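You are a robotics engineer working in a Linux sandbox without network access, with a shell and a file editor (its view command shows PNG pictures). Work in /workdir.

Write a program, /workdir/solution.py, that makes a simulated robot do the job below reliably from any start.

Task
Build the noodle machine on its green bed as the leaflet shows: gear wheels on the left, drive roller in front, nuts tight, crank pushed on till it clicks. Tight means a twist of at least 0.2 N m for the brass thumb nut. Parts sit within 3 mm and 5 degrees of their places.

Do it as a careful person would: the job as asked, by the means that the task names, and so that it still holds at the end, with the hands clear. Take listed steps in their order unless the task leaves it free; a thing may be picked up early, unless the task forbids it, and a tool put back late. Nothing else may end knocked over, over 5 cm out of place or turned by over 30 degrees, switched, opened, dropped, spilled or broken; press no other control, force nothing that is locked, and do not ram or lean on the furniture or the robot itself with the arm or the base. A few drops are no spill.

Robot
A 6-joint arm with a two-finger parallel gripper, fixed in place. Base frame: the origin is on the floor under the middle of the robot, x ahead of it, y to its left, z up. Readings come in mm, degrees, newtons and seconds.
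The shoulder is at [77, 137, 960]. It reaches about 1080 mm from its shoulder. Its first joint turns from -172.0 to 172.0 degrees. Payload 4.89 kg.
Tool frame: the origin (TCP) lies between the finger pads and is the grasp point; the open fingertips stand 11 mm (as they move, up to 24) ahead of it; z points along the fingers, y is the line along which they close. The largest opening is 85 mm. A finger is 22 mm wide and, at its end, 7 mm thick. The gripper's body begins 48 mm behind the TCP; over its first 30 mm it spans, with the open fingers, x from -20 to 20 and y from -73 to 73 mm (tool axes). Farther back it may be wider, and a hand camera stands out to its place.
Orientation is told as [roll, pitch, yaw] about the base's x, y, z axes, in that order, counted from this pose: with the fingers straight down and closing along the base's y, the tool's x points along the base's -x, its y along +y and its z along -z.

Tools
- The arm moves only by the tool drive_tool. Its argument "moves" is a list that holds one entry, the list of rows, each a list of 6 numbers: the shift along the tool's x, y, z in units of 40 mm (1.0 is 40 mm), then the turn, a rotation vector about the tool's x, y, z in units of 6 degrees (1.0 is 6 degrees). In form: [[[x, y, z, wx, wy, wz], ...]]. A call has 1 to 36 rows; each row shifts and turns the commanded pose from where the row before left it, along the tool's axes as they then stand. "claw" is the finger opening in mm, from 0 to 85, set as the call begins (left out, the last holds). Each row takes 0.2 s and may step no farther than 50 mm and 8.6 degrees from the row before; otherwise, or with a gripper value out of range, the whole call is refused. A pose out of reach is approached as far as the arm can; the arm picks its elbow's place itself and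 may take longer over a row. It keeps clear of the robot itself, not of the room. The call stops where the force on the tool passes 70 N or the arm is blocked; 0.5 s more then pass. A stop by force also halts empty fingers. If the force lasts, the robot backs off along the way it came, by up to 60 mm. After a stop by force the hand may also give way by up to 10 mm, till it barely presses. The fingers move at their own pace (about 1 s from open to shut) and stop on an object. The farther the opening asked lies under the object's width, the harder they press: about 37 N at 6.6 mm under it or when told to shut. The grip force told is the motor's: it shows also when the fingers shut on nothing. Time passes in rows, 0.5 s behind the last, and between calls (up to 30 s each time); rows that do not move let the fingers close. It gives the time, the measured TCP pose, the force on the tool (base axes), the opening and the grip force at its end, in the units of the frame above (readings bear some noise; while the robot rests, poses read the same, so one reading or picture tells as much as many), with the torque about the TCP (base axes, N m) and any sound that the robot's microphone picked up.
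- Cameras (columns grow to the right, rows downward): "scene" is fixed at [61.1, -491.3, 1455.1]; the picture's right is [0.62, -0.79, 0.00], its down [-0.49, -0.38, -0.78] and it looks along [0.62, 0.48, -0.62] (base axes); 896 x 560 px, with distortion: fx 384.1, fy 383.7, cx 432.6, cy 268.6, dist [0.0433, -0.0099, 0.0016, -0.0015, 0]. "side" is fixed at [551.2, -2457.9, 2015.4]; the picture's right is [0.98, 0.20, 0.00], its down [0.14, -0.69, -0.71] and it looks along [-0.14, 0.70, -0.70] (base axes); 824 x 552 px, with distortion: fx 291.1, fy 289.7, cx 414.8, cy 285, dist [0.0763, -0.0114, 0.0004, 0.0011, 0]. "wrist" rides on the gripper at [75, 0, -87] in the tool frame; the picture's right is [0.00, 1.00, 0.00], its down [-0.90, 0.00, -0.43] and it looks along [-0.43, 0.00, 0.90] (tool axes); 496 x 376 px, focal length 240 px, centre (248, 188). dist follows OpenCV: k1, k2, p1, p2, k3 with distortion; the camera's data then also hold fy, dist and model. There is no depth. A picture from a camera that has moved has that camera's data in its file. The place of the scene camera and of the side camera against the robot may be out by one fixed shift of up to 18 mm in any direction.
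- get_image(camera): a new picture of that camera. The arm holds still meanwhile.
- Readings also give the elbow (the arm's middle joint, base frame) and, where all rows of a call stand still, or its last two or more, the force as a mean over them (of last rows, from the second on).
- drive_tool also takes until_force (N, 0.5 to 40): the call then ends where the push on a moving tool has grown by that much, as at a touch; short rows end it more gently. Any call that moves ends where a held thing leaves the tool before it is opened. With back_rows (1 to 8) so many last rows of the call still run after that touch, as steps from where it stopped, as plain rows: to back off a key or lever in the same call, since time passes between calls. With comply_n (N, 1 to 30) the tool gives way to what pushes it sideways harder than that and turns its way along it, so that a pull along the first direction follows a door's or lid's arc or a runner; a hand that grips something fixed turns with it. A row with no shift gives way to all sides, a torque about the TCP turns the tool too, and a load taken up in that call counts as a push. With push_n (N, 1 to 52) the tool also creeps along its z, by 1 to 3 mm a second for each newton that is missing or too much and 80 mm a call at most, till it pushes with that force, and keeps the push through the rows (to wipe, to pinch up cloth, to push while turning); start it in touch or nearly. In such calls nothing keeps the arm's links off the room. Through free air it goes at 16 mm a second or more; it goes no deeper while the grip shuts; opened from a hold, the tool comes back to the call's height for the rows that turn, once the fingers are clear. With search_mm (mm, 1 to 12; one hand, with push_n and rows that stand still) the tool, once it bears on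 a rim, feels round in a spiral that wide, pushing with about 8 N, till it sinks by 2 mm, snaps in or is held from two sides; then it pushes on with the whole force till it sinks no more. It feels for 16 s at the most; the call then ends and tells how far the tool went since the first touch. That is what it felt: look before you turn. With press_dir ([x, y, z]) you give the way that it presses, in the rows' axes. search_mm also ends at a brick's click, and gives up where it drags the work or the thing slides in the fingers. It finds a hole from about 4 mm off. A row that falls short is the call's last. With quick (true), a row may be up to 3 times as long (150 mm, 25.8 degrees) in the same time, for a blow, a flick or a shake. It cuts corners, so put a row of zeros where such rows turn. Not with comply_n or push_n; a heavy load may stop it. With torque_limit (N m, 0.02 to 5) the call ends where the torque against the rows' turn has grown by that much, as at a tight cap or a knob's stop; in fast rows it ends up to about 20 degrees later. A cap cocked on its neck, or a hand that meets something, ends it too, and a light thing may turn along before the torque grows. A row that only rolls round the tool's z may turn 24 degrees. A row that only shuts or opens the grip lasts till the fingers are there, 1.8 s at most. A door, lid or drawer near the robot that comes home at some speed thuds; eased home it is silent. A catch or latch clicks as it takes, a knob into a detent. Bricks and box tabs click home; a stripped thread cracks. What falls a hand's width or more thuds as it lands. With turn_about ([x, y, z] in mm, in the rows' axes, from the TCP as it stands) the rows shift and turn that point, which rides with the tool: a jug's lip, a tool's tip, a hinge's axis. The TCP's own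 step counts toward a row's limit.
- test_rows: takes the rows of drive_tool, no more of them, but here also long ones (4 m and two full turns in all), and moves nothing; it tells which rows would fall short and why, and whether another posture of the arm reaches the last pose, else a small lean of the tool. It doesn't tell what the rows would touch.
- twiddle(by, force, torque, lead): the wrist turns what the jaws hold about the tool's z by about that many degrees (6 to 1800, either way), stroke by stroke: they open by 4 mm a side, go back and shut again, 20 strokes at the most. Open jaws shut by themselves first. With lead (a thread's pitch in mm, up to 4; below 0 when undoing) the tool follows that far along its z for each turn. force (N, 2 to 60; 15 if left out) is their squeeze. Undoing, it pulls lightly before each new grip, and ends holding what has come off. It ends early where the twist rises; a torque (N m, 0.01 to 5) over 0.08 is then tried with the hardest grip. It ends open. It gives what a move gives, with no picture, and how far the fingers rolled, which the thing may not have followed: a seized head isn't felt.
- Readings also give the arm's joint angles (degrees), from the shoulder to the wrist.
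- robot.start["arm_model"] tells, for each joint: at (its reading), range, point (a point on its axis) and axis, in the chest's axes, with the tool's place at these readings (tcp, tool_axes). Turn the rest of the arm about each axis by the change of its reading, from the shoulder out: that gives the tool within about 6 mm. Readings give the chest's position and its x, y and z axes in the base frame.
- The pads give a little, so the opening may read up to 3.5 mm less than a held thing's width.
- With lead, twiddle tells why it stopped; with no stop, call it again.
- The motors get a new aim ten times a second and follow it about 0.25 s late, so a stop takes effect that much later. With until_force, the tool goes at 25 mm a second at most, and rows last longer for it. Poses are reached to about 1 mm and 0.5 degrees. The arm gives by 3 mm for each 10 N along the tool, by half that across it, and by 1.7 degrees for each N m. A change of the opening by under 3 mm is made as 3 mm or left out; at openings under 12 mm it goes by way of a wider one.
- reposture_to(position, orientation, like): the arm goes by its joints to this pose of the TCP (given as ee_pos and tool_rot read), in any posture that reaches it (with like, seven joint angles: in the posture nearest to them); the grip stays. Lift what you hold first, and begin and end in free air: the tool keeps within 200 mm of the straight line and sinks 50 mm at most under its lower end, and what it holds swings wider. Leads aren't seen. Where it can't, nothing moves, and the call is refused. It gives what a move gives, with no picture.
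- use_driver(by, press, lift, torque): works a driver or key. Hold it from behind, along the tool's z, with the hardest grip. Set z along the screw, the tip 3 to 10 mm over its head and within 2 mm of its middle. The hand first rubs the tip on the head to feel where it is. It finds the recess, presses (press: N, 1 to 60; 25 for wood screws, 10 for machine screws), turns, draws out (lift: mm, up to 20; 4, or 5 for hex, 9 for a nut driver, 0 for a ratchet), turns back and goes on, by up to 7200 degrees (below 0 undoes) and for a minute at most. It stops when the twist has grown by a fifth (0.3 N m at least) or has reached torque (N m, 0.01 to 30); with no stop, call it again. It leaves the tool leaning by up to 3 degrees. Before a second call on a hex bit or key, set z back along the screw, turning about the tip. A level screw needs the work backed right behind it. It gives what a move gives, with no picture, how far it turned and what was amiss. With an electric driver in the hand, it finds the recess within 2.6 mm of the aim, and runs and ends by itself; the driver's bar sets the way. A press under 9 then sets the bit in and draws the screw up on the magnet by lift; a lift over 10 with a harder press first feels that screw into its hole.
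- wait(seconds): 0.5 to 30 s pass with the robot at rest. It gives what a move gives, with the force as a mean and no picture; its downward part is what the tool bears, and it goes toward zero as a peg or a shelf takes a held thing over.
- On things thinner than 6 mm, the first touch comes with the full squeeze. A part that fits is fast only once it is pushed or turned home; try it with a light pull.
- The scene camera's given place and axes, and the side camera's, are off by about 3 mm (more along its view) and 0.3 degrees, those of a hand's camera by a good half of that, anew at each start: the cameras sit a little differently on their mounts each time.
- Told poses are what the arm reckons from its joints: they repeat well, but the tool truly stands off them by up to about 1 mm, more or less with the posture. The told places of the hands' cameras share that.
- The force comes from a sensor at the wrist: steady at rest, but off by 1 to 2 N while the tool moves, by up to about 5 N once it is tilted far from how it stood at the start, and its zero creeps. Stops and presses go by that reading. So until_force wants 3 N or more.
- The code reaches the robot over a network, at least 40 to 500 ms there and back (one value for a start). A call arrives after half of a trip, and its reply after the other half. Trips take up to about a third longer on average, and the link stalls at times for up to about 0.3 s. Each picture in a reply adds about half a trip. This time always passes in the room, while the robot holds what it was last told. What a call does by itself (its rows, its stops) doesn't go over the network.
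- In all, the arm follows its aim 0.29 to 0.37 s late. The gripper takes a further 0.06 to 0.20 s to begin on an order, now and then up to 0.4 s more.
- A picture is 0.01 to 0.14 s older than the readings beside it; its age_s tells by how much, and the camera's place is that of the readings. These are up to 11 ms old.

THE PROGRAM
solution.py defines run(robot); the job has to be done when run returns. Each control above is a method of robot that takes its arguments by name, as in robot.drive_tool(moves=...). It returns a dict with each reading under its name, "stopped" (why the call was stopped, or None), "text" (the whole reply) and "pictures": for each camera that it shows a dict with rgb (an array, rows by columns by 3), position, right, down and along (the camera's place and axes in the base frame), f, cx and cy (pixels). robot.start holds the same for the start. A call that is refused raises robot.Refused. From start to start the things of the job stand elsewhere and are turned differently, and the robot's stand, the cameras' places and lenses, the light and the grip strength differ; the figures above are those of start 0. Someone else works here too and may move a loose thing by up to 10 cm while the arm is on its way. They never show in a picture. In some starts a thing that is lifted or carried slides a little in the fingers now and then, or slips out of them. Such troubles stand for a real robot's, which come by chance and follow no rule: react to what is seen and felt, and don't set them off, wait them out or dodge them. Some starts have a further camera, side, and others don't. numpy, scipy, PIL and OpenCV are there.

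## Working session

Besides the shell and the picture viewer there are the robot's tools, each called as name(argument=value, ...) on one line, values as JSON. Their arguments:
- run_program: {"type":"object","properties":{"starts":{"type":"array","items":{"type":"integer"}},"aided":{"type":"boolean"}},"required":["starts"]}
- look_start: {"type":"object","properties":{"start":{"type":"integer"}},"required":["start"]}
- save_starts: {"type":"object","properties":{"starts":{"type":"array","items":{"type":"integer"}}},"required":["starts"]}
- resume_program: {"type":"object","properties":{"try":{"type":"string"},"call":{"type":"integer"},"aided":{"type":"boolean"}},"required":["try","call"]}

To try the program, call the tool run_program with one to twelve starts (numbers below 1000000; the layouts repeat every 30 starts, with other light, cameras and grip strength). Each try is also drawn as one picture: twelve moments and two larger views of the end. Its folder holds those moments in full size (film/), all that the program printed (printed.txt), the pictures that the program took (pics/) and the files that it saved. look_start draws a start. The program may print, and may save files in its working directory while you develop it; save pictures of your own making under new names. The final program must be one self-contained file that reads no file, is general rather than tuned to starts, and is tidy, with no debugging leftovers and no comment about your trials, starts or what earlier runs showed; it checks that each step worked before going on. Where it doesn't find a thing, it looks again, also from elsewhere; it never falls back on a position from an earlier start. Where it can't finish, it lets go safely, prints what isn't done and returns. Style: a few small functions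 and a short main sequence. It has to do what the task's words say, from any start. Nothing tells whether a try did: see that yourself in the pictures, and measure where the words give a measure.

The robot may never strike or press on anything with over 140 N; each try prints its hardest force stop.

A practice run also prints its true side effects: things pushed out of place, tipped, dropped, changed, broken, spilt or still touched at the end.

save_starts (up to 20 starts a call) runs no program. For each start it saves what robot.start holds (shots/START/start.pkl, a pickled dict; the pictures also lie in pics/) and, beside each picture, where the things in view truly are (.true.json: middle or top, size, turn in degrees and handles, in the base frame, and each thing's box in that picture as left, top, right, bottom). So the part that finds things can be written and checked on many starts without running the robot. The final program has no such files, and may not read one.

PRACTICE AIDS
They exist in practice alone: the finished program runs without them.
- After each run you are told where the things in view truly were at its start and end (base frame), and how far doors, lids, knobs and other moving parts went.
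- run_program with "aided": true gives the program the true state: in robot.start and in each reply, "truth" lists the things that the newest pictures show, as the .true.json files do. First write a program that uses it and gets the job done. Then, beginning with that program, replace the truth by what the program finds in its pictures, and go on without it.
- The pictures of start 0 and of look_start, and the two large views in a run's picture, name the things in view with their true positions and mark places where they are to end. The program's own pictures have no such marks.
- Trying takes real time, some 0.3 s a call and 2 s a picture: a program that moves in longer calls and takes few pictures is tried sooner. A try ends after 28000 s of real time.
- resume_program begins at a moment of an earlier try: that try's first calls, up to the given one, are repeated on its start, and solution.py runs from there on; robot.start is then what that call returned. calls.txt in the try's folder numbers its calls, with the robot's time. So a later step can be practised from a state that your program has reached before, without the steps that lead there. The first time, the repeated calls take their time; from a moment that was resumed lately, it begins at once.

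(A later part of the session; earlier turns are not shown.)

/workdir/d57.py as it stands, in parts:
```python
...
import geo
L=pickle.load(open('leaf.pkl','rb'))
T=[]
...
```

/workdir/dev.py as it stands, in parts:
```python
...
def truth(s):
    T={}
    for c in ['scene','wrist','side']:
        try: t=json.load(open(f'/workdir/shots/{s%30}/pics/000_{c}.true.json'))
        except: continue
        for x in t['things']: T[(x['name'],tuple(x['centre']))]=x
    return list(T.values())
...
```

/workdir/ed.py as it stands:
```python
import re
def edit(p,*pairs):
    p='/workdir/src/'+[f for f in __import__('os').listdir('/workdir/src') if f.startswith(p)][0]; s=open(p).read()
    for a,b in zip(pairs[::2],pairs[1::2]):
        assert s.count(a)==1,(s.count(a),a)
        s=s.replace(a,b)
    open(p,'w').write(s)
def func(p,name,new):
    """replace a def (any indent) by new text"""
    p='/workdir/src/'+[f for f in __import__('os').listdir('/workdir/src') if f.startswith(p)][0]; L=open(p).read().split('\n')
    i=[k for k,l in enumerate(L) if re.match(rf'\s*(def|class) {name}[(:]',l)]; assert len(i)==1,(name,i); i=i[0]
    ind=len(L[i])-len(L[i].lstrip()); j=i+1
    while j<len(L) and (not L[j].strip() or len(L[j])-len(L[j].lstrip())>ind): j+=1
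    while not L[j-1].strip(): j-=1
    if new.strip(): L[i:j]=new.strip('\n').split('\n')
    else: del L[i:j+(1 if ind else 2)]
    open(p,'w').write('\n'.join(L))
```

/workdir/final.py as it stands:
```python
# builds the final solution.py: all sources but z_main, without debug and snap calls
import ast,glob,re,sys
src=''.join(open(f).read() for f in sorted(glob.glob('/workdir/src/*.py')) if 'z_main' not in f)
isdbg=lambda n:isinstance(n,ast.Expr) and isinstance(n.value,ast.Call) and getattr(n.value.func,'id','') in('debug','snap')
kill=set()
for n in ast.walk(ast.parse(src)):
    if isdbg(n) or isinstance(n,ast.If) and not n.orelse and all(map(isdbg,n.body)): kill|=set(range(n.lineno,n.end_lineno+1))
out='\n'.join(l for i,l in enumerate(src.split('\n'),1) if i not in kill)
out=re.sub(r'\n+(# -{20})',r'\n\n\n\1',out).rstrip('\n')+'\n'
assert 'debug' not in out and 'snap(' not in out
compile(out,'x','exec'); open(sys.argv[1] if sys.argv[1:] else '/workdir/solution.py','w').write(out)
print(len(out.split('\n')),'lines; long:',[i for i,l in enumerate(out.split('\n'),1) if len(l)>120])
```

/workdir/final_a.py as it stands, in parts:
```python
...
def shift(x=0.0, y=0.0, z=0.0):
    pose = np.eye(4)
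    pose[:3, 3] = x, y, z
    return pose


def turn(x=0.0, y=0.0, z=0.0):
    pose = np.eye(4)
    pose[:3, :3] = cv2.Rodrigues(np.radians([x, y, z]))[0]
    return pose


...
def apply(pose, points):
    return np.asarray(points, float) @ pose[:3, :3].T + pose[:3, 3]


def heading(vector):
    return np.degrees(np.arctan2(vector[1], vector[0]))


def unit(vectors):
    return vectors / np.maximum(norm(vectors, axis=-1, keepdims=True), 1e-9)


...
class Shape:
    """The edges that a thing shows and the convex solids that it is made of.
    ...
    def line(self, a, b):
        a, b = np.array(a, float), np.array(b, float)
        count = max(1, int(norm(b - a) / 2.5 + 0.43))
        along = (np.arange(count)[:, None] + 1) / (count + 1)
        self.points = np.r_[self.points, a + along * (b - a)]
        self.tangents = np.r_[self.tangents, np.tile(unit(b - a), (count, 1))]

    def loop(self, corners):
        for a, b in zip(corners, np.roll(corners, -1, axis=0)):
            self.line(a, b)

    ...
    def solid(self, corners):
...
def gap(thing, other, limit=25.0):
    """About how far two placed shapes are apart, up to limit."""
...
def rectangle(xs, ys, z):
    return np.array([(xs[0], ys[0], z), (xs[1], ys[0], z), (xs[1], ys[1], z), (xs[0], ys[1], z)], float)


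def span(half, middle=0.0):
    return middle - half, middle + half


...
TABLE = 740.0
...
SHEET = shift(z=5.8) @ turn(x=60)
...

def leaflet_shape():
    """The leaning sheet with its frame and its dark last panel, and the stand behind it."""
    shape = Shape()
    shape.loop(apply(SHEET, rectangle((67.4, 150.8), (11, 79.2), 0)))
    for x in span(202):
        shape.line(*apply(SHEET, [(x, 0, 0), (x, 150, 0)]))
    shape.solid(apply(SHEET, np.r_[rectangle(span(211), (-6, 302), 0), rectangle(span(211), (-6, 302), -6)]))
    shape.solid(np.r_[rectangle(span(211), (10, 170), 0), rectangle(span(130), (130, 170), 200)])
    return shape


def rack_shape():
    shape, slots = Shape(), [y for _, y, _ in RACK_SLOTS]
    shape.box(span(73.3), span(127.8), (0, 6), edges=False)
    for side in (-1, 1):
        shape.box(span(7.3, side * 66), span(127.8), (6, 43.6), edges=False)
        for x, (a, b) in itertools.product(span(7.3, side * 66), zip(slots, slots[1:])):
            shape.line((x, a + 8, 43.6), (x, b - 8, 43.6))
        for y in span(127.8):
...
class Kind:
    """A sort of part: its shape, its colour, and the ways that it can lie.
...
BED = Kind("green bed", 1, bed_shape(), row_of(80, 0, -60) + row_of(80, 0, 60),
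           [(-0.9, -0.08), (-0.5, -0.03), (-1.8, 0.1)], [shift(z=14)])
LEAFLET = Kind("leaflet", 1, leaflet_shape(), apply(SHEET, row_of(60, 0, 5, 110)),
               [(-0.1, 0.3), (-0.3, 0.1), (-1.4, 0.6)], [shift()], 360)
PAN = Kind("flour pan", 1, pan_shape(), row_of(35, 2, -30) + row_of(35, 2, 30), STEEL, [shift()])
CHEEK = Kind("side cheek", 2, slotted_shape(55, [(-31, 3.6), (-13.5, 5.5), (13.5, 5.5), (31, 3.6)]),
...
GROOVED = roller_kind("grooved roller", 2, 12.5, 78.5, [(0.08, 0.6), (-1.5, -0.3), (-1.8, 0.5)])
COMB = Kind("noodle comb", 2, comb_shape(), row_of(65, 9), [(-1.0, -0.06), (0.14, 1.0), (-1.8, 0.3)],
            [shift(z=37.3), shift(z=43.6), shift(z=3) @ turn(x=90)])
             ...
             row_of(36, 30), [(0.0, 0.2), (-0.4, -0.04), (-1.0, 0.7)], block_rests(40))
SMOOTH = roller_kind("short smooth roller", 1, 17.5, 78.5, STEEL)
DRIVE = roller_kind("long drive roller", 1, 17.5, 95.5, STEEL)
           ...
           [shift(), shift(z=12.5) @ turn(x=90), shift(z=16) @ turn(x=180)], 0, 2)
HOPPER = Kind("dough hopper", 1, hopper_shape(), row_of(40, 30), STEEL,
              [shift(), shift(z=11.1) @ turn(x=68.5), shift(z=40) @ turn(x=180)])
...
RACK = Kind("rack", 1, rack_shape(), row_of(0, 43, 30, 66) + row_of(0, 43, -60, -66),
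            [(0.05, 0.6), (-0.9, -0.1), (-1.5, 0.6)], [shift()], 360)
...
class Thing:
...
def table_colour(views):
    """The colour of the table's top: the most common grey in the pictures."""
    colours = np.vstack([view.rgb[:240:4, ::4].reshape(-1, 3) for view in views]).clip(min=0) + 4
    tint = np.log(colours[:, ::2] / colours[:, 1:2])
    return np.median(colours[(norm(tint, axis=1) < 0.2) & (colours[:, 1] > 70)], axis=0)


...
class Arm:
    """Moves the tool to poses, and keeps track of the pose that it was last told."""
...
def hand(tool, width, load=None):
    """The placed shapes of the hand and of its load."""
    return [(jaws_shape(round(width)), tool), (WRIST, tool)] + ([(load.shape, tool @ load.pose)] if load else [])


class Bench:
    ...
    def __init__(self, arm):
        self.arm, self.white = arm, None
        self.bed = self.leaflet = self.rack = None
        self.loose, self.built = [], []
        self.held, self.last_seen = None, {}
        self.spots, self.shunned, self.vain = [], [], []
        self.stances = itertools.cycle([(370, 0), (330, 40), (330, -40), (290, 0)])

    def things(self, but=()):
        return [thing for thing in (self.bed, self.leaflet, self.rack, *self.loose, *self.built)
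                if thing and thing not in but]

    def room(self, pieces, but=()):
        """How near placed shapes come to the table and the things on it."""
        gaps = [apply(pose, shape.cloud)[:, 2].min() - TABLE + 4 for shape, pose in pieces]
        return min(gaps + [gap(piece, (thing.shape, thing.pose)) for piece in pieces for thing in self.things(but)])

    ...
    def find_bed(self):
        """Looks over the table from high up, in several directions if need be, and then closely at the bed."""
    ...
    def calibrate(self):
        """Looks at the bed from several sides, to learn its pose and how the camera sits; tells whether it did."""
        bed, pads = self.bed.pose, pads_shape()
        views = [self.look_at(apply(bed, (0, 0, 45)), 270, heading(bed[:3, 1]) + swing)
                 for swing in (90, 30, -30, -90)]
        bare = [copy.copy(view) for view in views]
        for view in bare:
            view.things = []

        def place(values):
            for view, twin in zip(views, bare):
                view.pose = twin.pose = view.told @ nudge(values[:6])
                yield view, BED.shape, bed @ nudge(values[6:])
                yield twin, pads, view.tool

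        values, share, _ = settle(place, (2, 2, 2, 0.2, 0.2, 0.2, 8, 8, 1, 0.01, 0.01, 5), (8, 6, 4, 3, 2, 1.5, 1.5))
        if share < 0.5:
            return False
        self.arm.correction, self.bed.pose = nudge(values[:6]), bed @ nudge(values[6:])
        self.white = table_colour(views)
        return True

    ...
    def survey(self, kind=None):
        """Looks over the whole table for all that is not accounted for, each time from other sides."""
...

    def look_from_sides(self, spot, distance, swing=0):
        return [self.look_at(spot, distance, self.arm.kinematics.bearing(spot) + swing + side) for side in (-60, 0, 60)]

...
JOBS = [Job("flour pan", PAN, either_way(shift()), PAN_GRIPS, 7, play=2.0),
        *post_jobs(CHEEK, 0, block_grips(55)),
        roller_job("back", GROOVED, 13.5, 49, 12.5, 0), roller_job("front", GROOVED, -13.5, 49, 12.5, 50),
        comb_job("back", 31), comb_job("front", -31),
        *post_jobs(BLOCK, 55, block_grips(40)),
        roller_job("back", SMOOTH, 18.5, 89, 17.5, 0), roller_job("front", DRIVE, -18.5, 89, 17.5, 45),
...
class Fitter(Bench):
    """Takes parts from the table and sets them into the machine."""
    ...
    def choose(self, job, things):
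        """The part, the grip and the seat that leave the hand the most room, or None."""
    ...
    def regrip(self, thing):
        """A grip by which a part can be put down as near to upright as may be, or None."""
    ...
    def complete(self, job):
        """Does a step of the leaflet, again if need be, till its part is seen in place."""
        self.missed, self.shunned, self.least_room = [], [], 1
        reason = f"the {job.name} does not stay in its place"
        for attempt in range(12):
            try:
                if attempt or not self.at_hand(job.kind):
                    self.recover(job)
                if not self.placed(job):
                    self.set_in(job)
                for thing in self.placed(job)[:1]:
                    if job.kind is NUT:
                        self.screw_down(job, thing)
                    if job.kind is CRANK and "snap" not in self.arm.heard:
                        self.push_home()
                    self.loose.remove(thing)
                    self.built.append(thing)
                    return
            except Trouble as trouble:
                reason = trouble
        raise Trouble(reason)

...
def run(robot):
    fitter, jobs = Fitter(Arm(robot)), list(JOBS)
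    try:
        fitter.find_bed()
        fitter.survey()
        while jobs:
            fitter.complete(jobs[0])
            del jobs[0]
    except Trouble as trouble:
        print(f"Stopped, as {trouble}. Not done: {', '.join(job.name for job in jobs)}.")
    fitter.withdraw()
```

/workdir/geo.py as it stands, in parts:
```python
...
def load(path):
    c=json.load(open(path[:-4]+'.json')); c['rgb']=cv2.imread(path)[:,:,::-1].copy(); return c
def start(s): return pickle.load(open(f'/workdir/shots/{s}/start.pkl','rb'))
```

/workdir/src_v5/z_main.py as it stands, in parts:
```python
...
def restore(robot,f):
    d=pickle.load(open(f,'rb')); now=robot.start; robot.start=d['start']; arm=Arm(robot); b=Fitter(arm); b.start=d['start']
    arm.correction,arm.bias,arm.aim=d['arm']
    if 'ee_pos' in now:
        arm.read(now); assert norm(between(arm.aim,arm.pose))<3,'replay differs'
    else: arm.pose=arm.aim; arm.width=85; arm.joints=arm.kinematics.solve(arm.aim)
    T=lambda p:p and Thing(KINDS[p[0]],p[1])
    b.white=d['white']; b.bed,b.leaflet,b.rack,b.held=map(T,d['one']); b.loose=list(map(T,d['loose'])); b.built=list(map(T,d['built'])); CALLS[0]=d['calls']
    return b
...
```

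View /workdir/v/a.png

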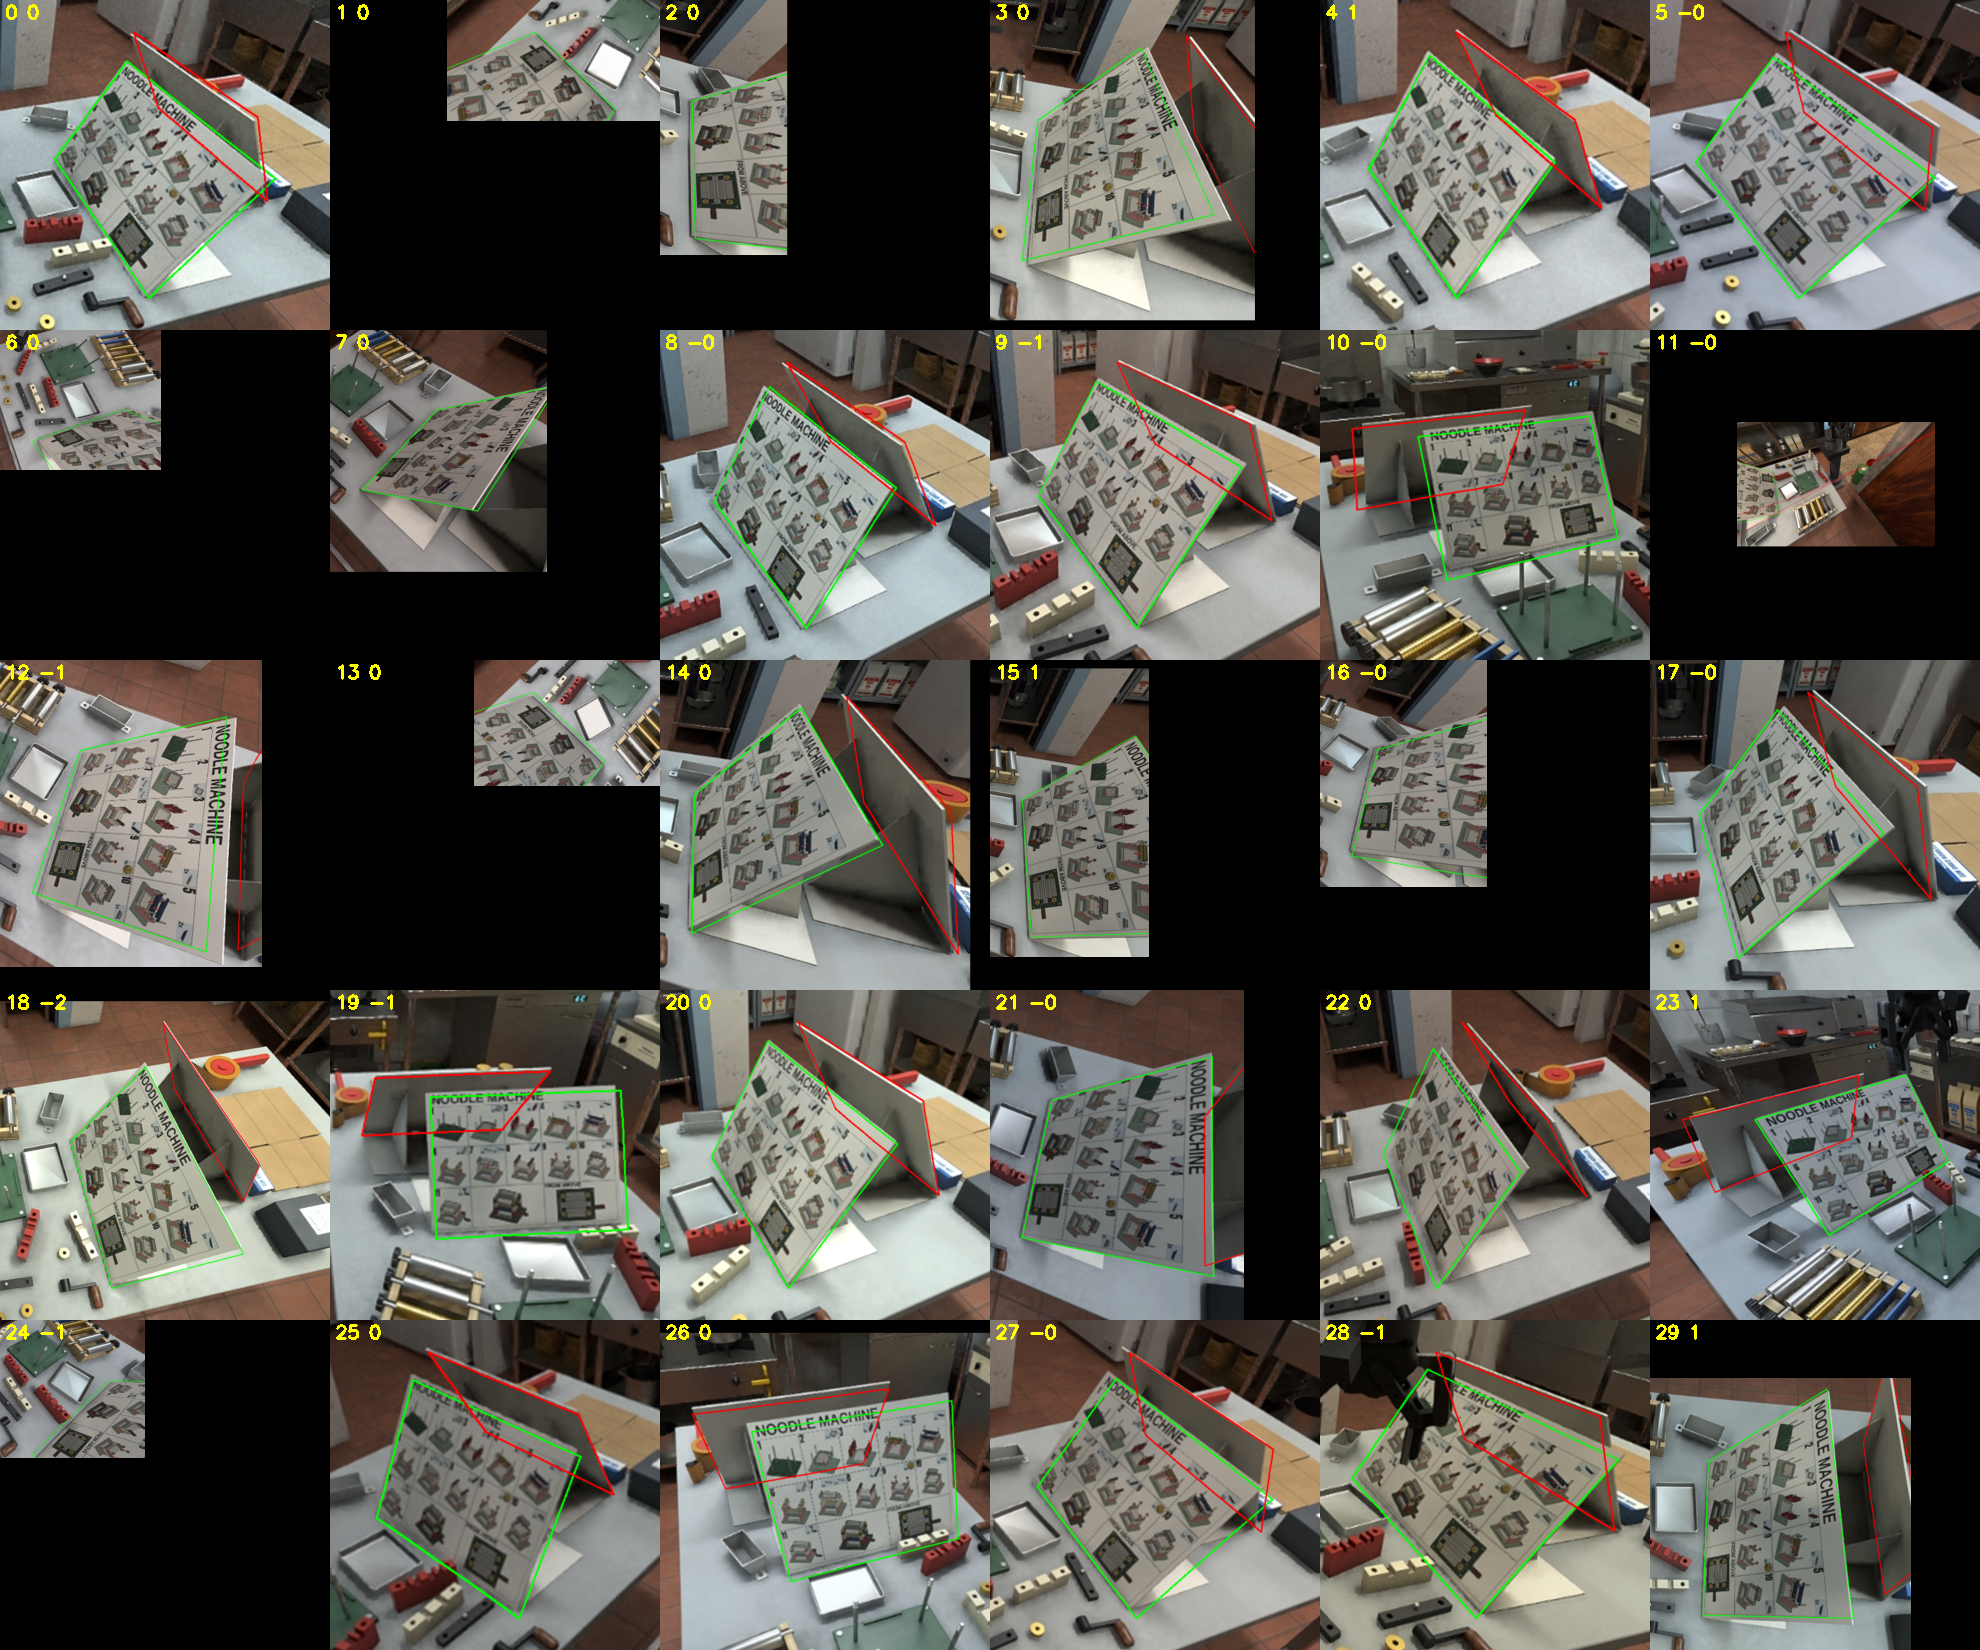

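```bash
cd /workdir; grep -h "\] leaflet" runs/*/log.txt | awk '{print $3}' | sort -n | tr '\n' ' '; echo
python3 - <<'E'
from ed import *
func('b2','leaflet_shape','''
def leaflet_shape():
    """The leaning sheet with its frame and its dark last panel; the solid takes in all that is under the sheet."""
    shape = Shape()
    shape.loop(apply(SHEET, rectangle((67.4, 150.8), (11, 79.2), 0)))
    for x in span(202):
        shape.line(*apply(SHEET, [(x, 0, 0), (x, 150, 0)]))
    top = apply(SHEET, list(itertools.product(span(219), [302], (0, -6))))
    shape.solid(np.r_[rectangle(span(211), (-3, 197), 0.6), top])
    return shape


def far_side_shape():
    """The space behind the leaflet, as seen from the bed: other things stand there, so the arm keeps out of it."""
    shape = Shape()
    shape.solid(np.r_[rectangle((-260, 400), (465, 800), -14), rectangle((-260, 400), (503, 800), 256)])
    return shape
''')
edit('b2','PAN = Kind("flour pan"','FAR_SIDE = Kind("far side", 1, far_side_shape(), [], [], [])\nPAN = Kind("flour pan"')
edit('f_','self.bed = self.leaflet = self.rack = None','self.bed = self.far_side = self.leaflet = self.rack = None',
 '(self.bed, self.leaflet, self.rack, *self.loose, *self.built)','(self.bed, self.far_side, self.leaflet, self.rack, *self.loose, *self.built)',
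 '        self.white = table_colour(views)\n','        self.white, self.far_side = table_colour(views), Thing(FAR_SIDE, self.bed.pose)\n')
edit('h_','''                reason = trouble
''','''                print(f"Setback with the {job.name}: {trouble}.")
                reason = trouble
''')
edit('z_',"b.loose=list(map(T,d['loose']))","b.far_side=Thing(FAR_SIDE,b.bed.pose); b.loose=list(map(T,d['loose']))")
E
cat > d58.py <<'E'
from dev import *
import dev,geo,random
dev.debug=lambda *a:None
L=pickle.load(open('leaf.pkl','rb'))
# the true sheets, thin, for checking ways
TS=Shape(); TS.solid(apply(SHEET, np.r_[rectangle(span(211), (-6, 302), 0), rectangle(span(211), (-6, 302), -6)]))
TS.solid(np.r_[rectangle(span(130), (10, 195), 0), rectangle(span(130), (100, 120), 200)])
rng=np.random.default_rng(int(sys.argv[1])); N=int(sys.argv[2]); bad=0; none=0; tot=0
for k,(d,bed,leaf,corr,white) in L.items():
    st=geo.start(k); T={t['name']:t for t in truth(k)}
    class R: start=st
    arm=Arm(R); b=Fitter(arm); b.bed=Thing(BED,bed); b.leaflet=Thing(LEAFLET,leaf); b.far_side=Thing(FAR_SIDE,bed)
    c=T['noodle comb']; s=T['short smooth roller']
    cen=[np.array(t['centre']) for t in truth(k) if t['name']=='noodle comb']; far=max(cen,key=lambda p:norm(p-s['centre']))
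    v=np.array(s['centre'])-far; yaw=heading(v)-90
    b.rack=Thing(RACK,shift(*np.array(s['centre'])[:2],TABLE)@turn(z=yaw)@shift(0,-107.2,0))
    b.built=[Thing(j.kind,bed@j.seats[0]) for j in JOBS[:-2]]
    h=T['dough hopper']; job=JOBS[-2]; res=[]
    for n in range(N):
        for _ in range(50):
            off=np.zeros(3) if n==0 else np.r_[unit(rng.normal(size=2))*rng.uniform(30,100),rng.uniform(-25,25)]
            pose=shift(h['centre'][0]+off[0],h['centre'][1]+off[1],TABLE)@turn(z=h['yaw']+off[2]); b.loose=[]
            if n==0 or b.room([(HOPPER.shape,shift(z=5)@pose)])>5 and (inv(bed)@pose)[0,3]>-310: break
        th=Thing(HOPPER,pose); b.loose=[th]; plan=b.choose(job,[th]); tot+=1
        if not plan:
            g=b.regrip(th); res.append('REGRIP' if g else 'NONE'); none+=not g; res[-1]+=str((inv(bed)@pose)[:2,3].round()); continue
        tool=pose@plan[1].start
        gp=min(gap(p,(TS,lp),60) for lp in (leaf,bed@shift(-40,665,-14)@turn(z=180)) for back in (0,35) for z in range(0,260,10) for p in hand(shift(z=z)@tool@shift(z=-back),plan[1].opening))
        bad+=gp<3; res.append(f'{plan[1].cost:.1f}/{gp:.0f}')
    print(k,(inv(bed)@np.r_[h['centre'],1])[:2].round(),*res,flush=True)
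print('near',bad,'none',none,'of',tot)
E
timeout 560 python3 d58.py 0 5
```

```text
0.46 0.51 0.56 0.6 0.63 0.66 0.66 0.67 0.71 0.73 0.76 0.77 0.77 0.77 0.77 0.78 0.79 0.79 0.8 0.8 0.8 0.81 0.81 0.81 0.81 0.81 0.82 0.82 0.82 0.83 0.83 0.83 0.83 0.83 0.83 0.83 0.84 0.84 0.84 0.84 0.85 0.85 0.85 0.85 0.85 0.86 0.86 0.86 0.86 0.86 0.86 0.86 0.87 0.87 0.87 0.87 0.87 0.87 0.87 0.87 0.88 0.88 0.88 0.88 0.89 0.89 0.89 0.89 0.89 0.9 0.9 0.9 0.9 0.91 0.91 0.91 0.91 0.91 
0 [-261.  310.] 2.7/50 3.2/47 1.3/60 2.0/43 2.0/14
1 [-262.  327.] 0.7/23 2.7/7 0.0/60 0.0/33 1.3/41
2 [-255.  308.] 2.0/21 3.8/16 6.8/15 NONE[-270.  403.] 2.0/44
3 [-253.  369.] 4.3/15 3.2/53 2.0/51 4.3/20 3.2/18
4 [-243.  225.] 0.0/24 0.0/60 0.0/13 0.0/30 0.0/7
5 [-253.  314.] 2.0/12 8.2/25 2.0/54 2.0/60 2.0/35
6 [-260.  348.] 2.6/18 0.7/15 2.0/25 0.7/31 0.0/45
7 [-252.  198.] 0.0/60 0.0/11 0.0/42 1.3/35 1.3/18
8 [-257.  303.] 0.0/30 0.0/52 0.0/30 0.0/51 2.0/37
9 [-261.  258.] 2.7/48 2.0/10 3.3/10 0.7/58 2.0/15
10 [-228.  254.] 0.0/26 2.0/20 2.0/11 0.0/26 0.0/39
11 [-238.  349.] 2.6/21 3.3/19 2.6/9 0.0/14 2.7/30
12 [-299.  282.] 2.0/60 4.4/40 2.0/60 2.0/28 1.3/26
13 [-225.  321.] 2.0/31 0.7/60 2.0/29 0.0/8 0.7/51
14 [-221.  268.] 0.0/12 1.3/11 0.7/51 0.7/45 0.7/27
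15 [-230.  353.] 2.0/32 2.7/60 0.7/32 3.3/21 0.0/35
16 [-274.  286.] 0.0/47 2.0/19 0.0/26 0.0/60 2.0/23
17 [-275.  288.] 0.7/36 4.0/34 2.0/11 0.0/45 2.6/16
18 [-229.  230.] 0.0/50 2.0/27 0.0/32 0.0/60 0.0/34
19 [-223.  336.] 2.0/49 2.0/20 2.0/25 2.7/53 0.0/44
20 [-300.  268.] 0.7/53 0.7/25 2.7/21 0.0/60 0.0/60
21 [-264.  254.] 0.0/56 0.0/59 1.3/30 2.0/23 0.0/60
22 [-252.  326.] 2.0/9 0.7/60 0.7/57 2.0/18 0.0/21
23 [-245.  302.] 0.0/15 2.0/13 0.0/37 0.0/34 2.7/38
24 [-247.  293.] 1.3/7 0.0/28 0.0/53 2.0/60 0.0/47
25 [-265.  236.] 2.0/44 1.3/5 2.7/24 2.0/31 2.0/9
26 [-225.  339.] 2.0/7 0.0/10 2.0/20 0.0/45 0.0/34
27 [-244.  216.] 0.7/47 2.0/42 1.3/60 0.7/19 1.3/60
28 [-266.  288.] 4.5/25 5.8/43 NONE[-287.  338.] 2.0/55 NONE[-265.  346.]
29 [-227.  215.] 0.0/34 0.7/60 0.0/51 0.0/60 2.0/27
near 0 none 3 of 150
```

```bash
cd /workdir; python3 - <<'E'
from ed import *
edit('f_','''    def look_from_sides(self''','''    def get_bearings(self):
        """Finds the bed and what is round it; it looks again for the leaflet and the rack, which are in the way."""
        self.find_bed()
        for _ in range(3):
            self.survey()
            if self.leaflet and self.rack:
                return

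    def look_from_sides(self''')
edit('h_','''        fitter.find_bed()
        fitter.survey()
''','''        fitter.get_bearings()
''')
E
python3 d54.py; python3 final.py; python3 -c "import solution"; diff final_a.py solution.py; cp -r src src_v6; cp solution.py final_b.py
```

```text
[0] cal [-0.37 -0.07  2.45  0.09 -0.28 -0.03] 0.79 [463.85 219.56 753.83] 0.15 [128.49 131.95 130.03] [0. 0. 0.]
[0] leaflet 0.75 [ 60.15 258.21 -14.86]
[[ -0.01   1.     0.   722.22]
 [ -1.    -0.01  -0.   160.07]
 [ -0.    -0.     1.   738.97]
 [  0.     0.     0.     1.  ]]
[[  0.33  -0.94   0.   847.7 ]
 [ -0.94  -0.33   0.01 460.09]
 [ -0.01  -0.    -1.   805.  ]
 [  0.     0.     0.     1.  ]]
-15 [np.float64(37.85420902876811), np.float64(-15.1327078516629)]
0 [np.float64(39.31738586073763), np.float64(-15.586797683139963)]
30 [np.float64(42.243739524676414), np.float64(-16.494977346094203)]
60 [np.float64(44.14045938385337), np.float64(-16.544372825235172)]
90 [np.float64(44.94228241518286), np.float64(-13.627309721500609)]
120 [np.float64(46.842066331410194), np.float64(-1.8315363071849333)]
1762 lines; long: []
209c209
<     """The leaning sheet with its frame and its dark last panel, and the stand behind it."""
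---
>     """The leaning sheet with its frame and its dark last panel; the solid takes in all that is under the sheet."""
214,215c214,222
<     shape.solid(apply(SHEET, np.r_[rectangle(span(211), (-6, 302), 0), rectangle(span(211), (-6, 302), -6)]))
<     shape.solid(np.r_[rectangle(span(211), (10, 170), 0), rectangle(span(130), (130, 170), 200)])
---
>     top = apply(SHEET, list(itertools.product(span(219), [302], (0, -6))))
>     shape.solid(np.r_[rectangle(span(211), (-3, 197), 0.6), top])
>     return shape
> 
> 
> def far_side_shape():
>     """The space behind the leaflet, as seen from the bed: other things stand there, so the arm keeps out of it."""
>     shape = Shape()
>     shape.solid(np.r_[rectangle((-260, 400), (465, 800), -14), rectangle((-260, 400), (503, 800), 256)])
392a400
> FAR_SIDE = Kind("far side", 1, far_side_shape(), [], [], [])
953c961
<         self.bed = self.leaflet = self.rack = None
---
>         self.bed = self.far_side = self.leaflet = self.rack = None
960c968
<         return [thing for thing in (self.bed, self.leaflet, self.rack, *self.loose, *self.built)
---
>         return [thing for thing in (self.bed, self.far_side, self.leaflet, self.rack, *self.loose, *self.built)
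1079c1087
<         self.white = table_colour(views)
---
>         self.white, self.far_side = table_colour(views), Thing(FAR_SIDE, self.bed.pose)
1183a1192,1199
>     def get_bearings(self):
>         """Finds the bed and what is round it; it looks again for the leaflet and the rack, which are in the way."""
>         self.find_bed()
>         for _ in range(3):
>             self.survey()
>             if self.leaflet and self.rack:
>                 return
> 
1715a1732
>                 print(f"Setback with the {job.name}: {trouble}.")
1738,1739c1755
<         fitter.find_bed()
<         fitter.survey()
---
>         fitter.get_bearings()
```

run_program(starts=[109,108])

```text
start 109: the program ran to its end; ended at 1722 s after 430 calls; force stops 0; side effects: none; picture: runs/034_start109/film.png
truly, at the start (base frame, mm): flour pan middle [634.0, 176.0, 751.0], turned 172.0 degrees; side cheek middle [364.0, 117.0, 768.0], turned 156.0 degrees; bearing block middle [401.0, 33.0, 760.0], turned 1.0 degrees; top bar middle [400.0, -17.0, 752.0], turned 3.0 degrees; side cheek middle [579.0, 29.0, 768.0], turned -13.0 degrees; bearing block middle [673.0, 23.0, 760.0], turned -88.0 degrees; top bar middle [577.0, -30.0, 752.0], turned 4.0 degrees; noodle comb middle [403.0, 494.0, 773.0], turned -117.0 degrees; noodle comb middle [432.0, 479.0, 773.0], turned -117.0 degrees; grooved roller middle [469.0, 466.0, 780.0], turned -27.0 degrees; grooved roller middle [509.0, 445.0, 780.0], turned -27.0 degrees; long drive roller middle [549.0, 415.0, 780.0], turned -27.0 degrees; short smooth roller middle [600.0, 399.0, 780.0], turned -27.0 degrees; dough hopper middle [799.0, 443.0, 760.0], turned -161.0 degrees; brass thumb nut middle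 [301.0, -5.0, 748.0], turned -98.0 degrees; brass thumb nut middle [424.0, -115.0, 748.0], turned -101.0 degrees
truly, at the end (base frame, mm): flour pan middle [465.0, 222.0, 765.0], turned -90.0 degrees; side cheek middle [464.0, 286.0, 781.0], turned -180.0 degrees; bearing block middle [465.0, 286.0, 829.0], turned 0.0 degrees; top bar middle [465.0, 286.0, 861.0], turned 0.0 degrees; side cheek middle [464.0, 154.0, 781.0], turned 0.0 degrees; bearing block middle [465.0, 154.0, 829.0], turned 0.0 degrees; top bar middle [465.0, 154.0, 861.0], turned 0.0 degrees; noodle comb middle [495.0, 220.0, 793.0], turned -90.0 degrees; noodle comb middle [434.0, 220.0, 793.0], turned -90.0 degrees; grooved roller middle [478.0, 225.0, 803.0], turned 0.0 degrees; grooved roller middle [451.0, 224.0, 803.0], turned 0.0 degrees; long drive roller middle [446.0, 217.0, 843.0], turned -180.0 degrees; short smooth roller middle [483.0, 225.0, 843.0], turned 0.0 degrees; dough hopper middle [465.0, 221.0, 883.0], turned -90.0 degrees; brass thumb nut middle [419.0, 286.0, 871.0], turned -124.0 degrees; brass thumb nut middle [511.0, 286.0, 871.0], turned -124.0 degrees
Setback with the right side cheek: the side cheek has slid in the fingers.

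start 108: the simulator could not run this start; take another
```

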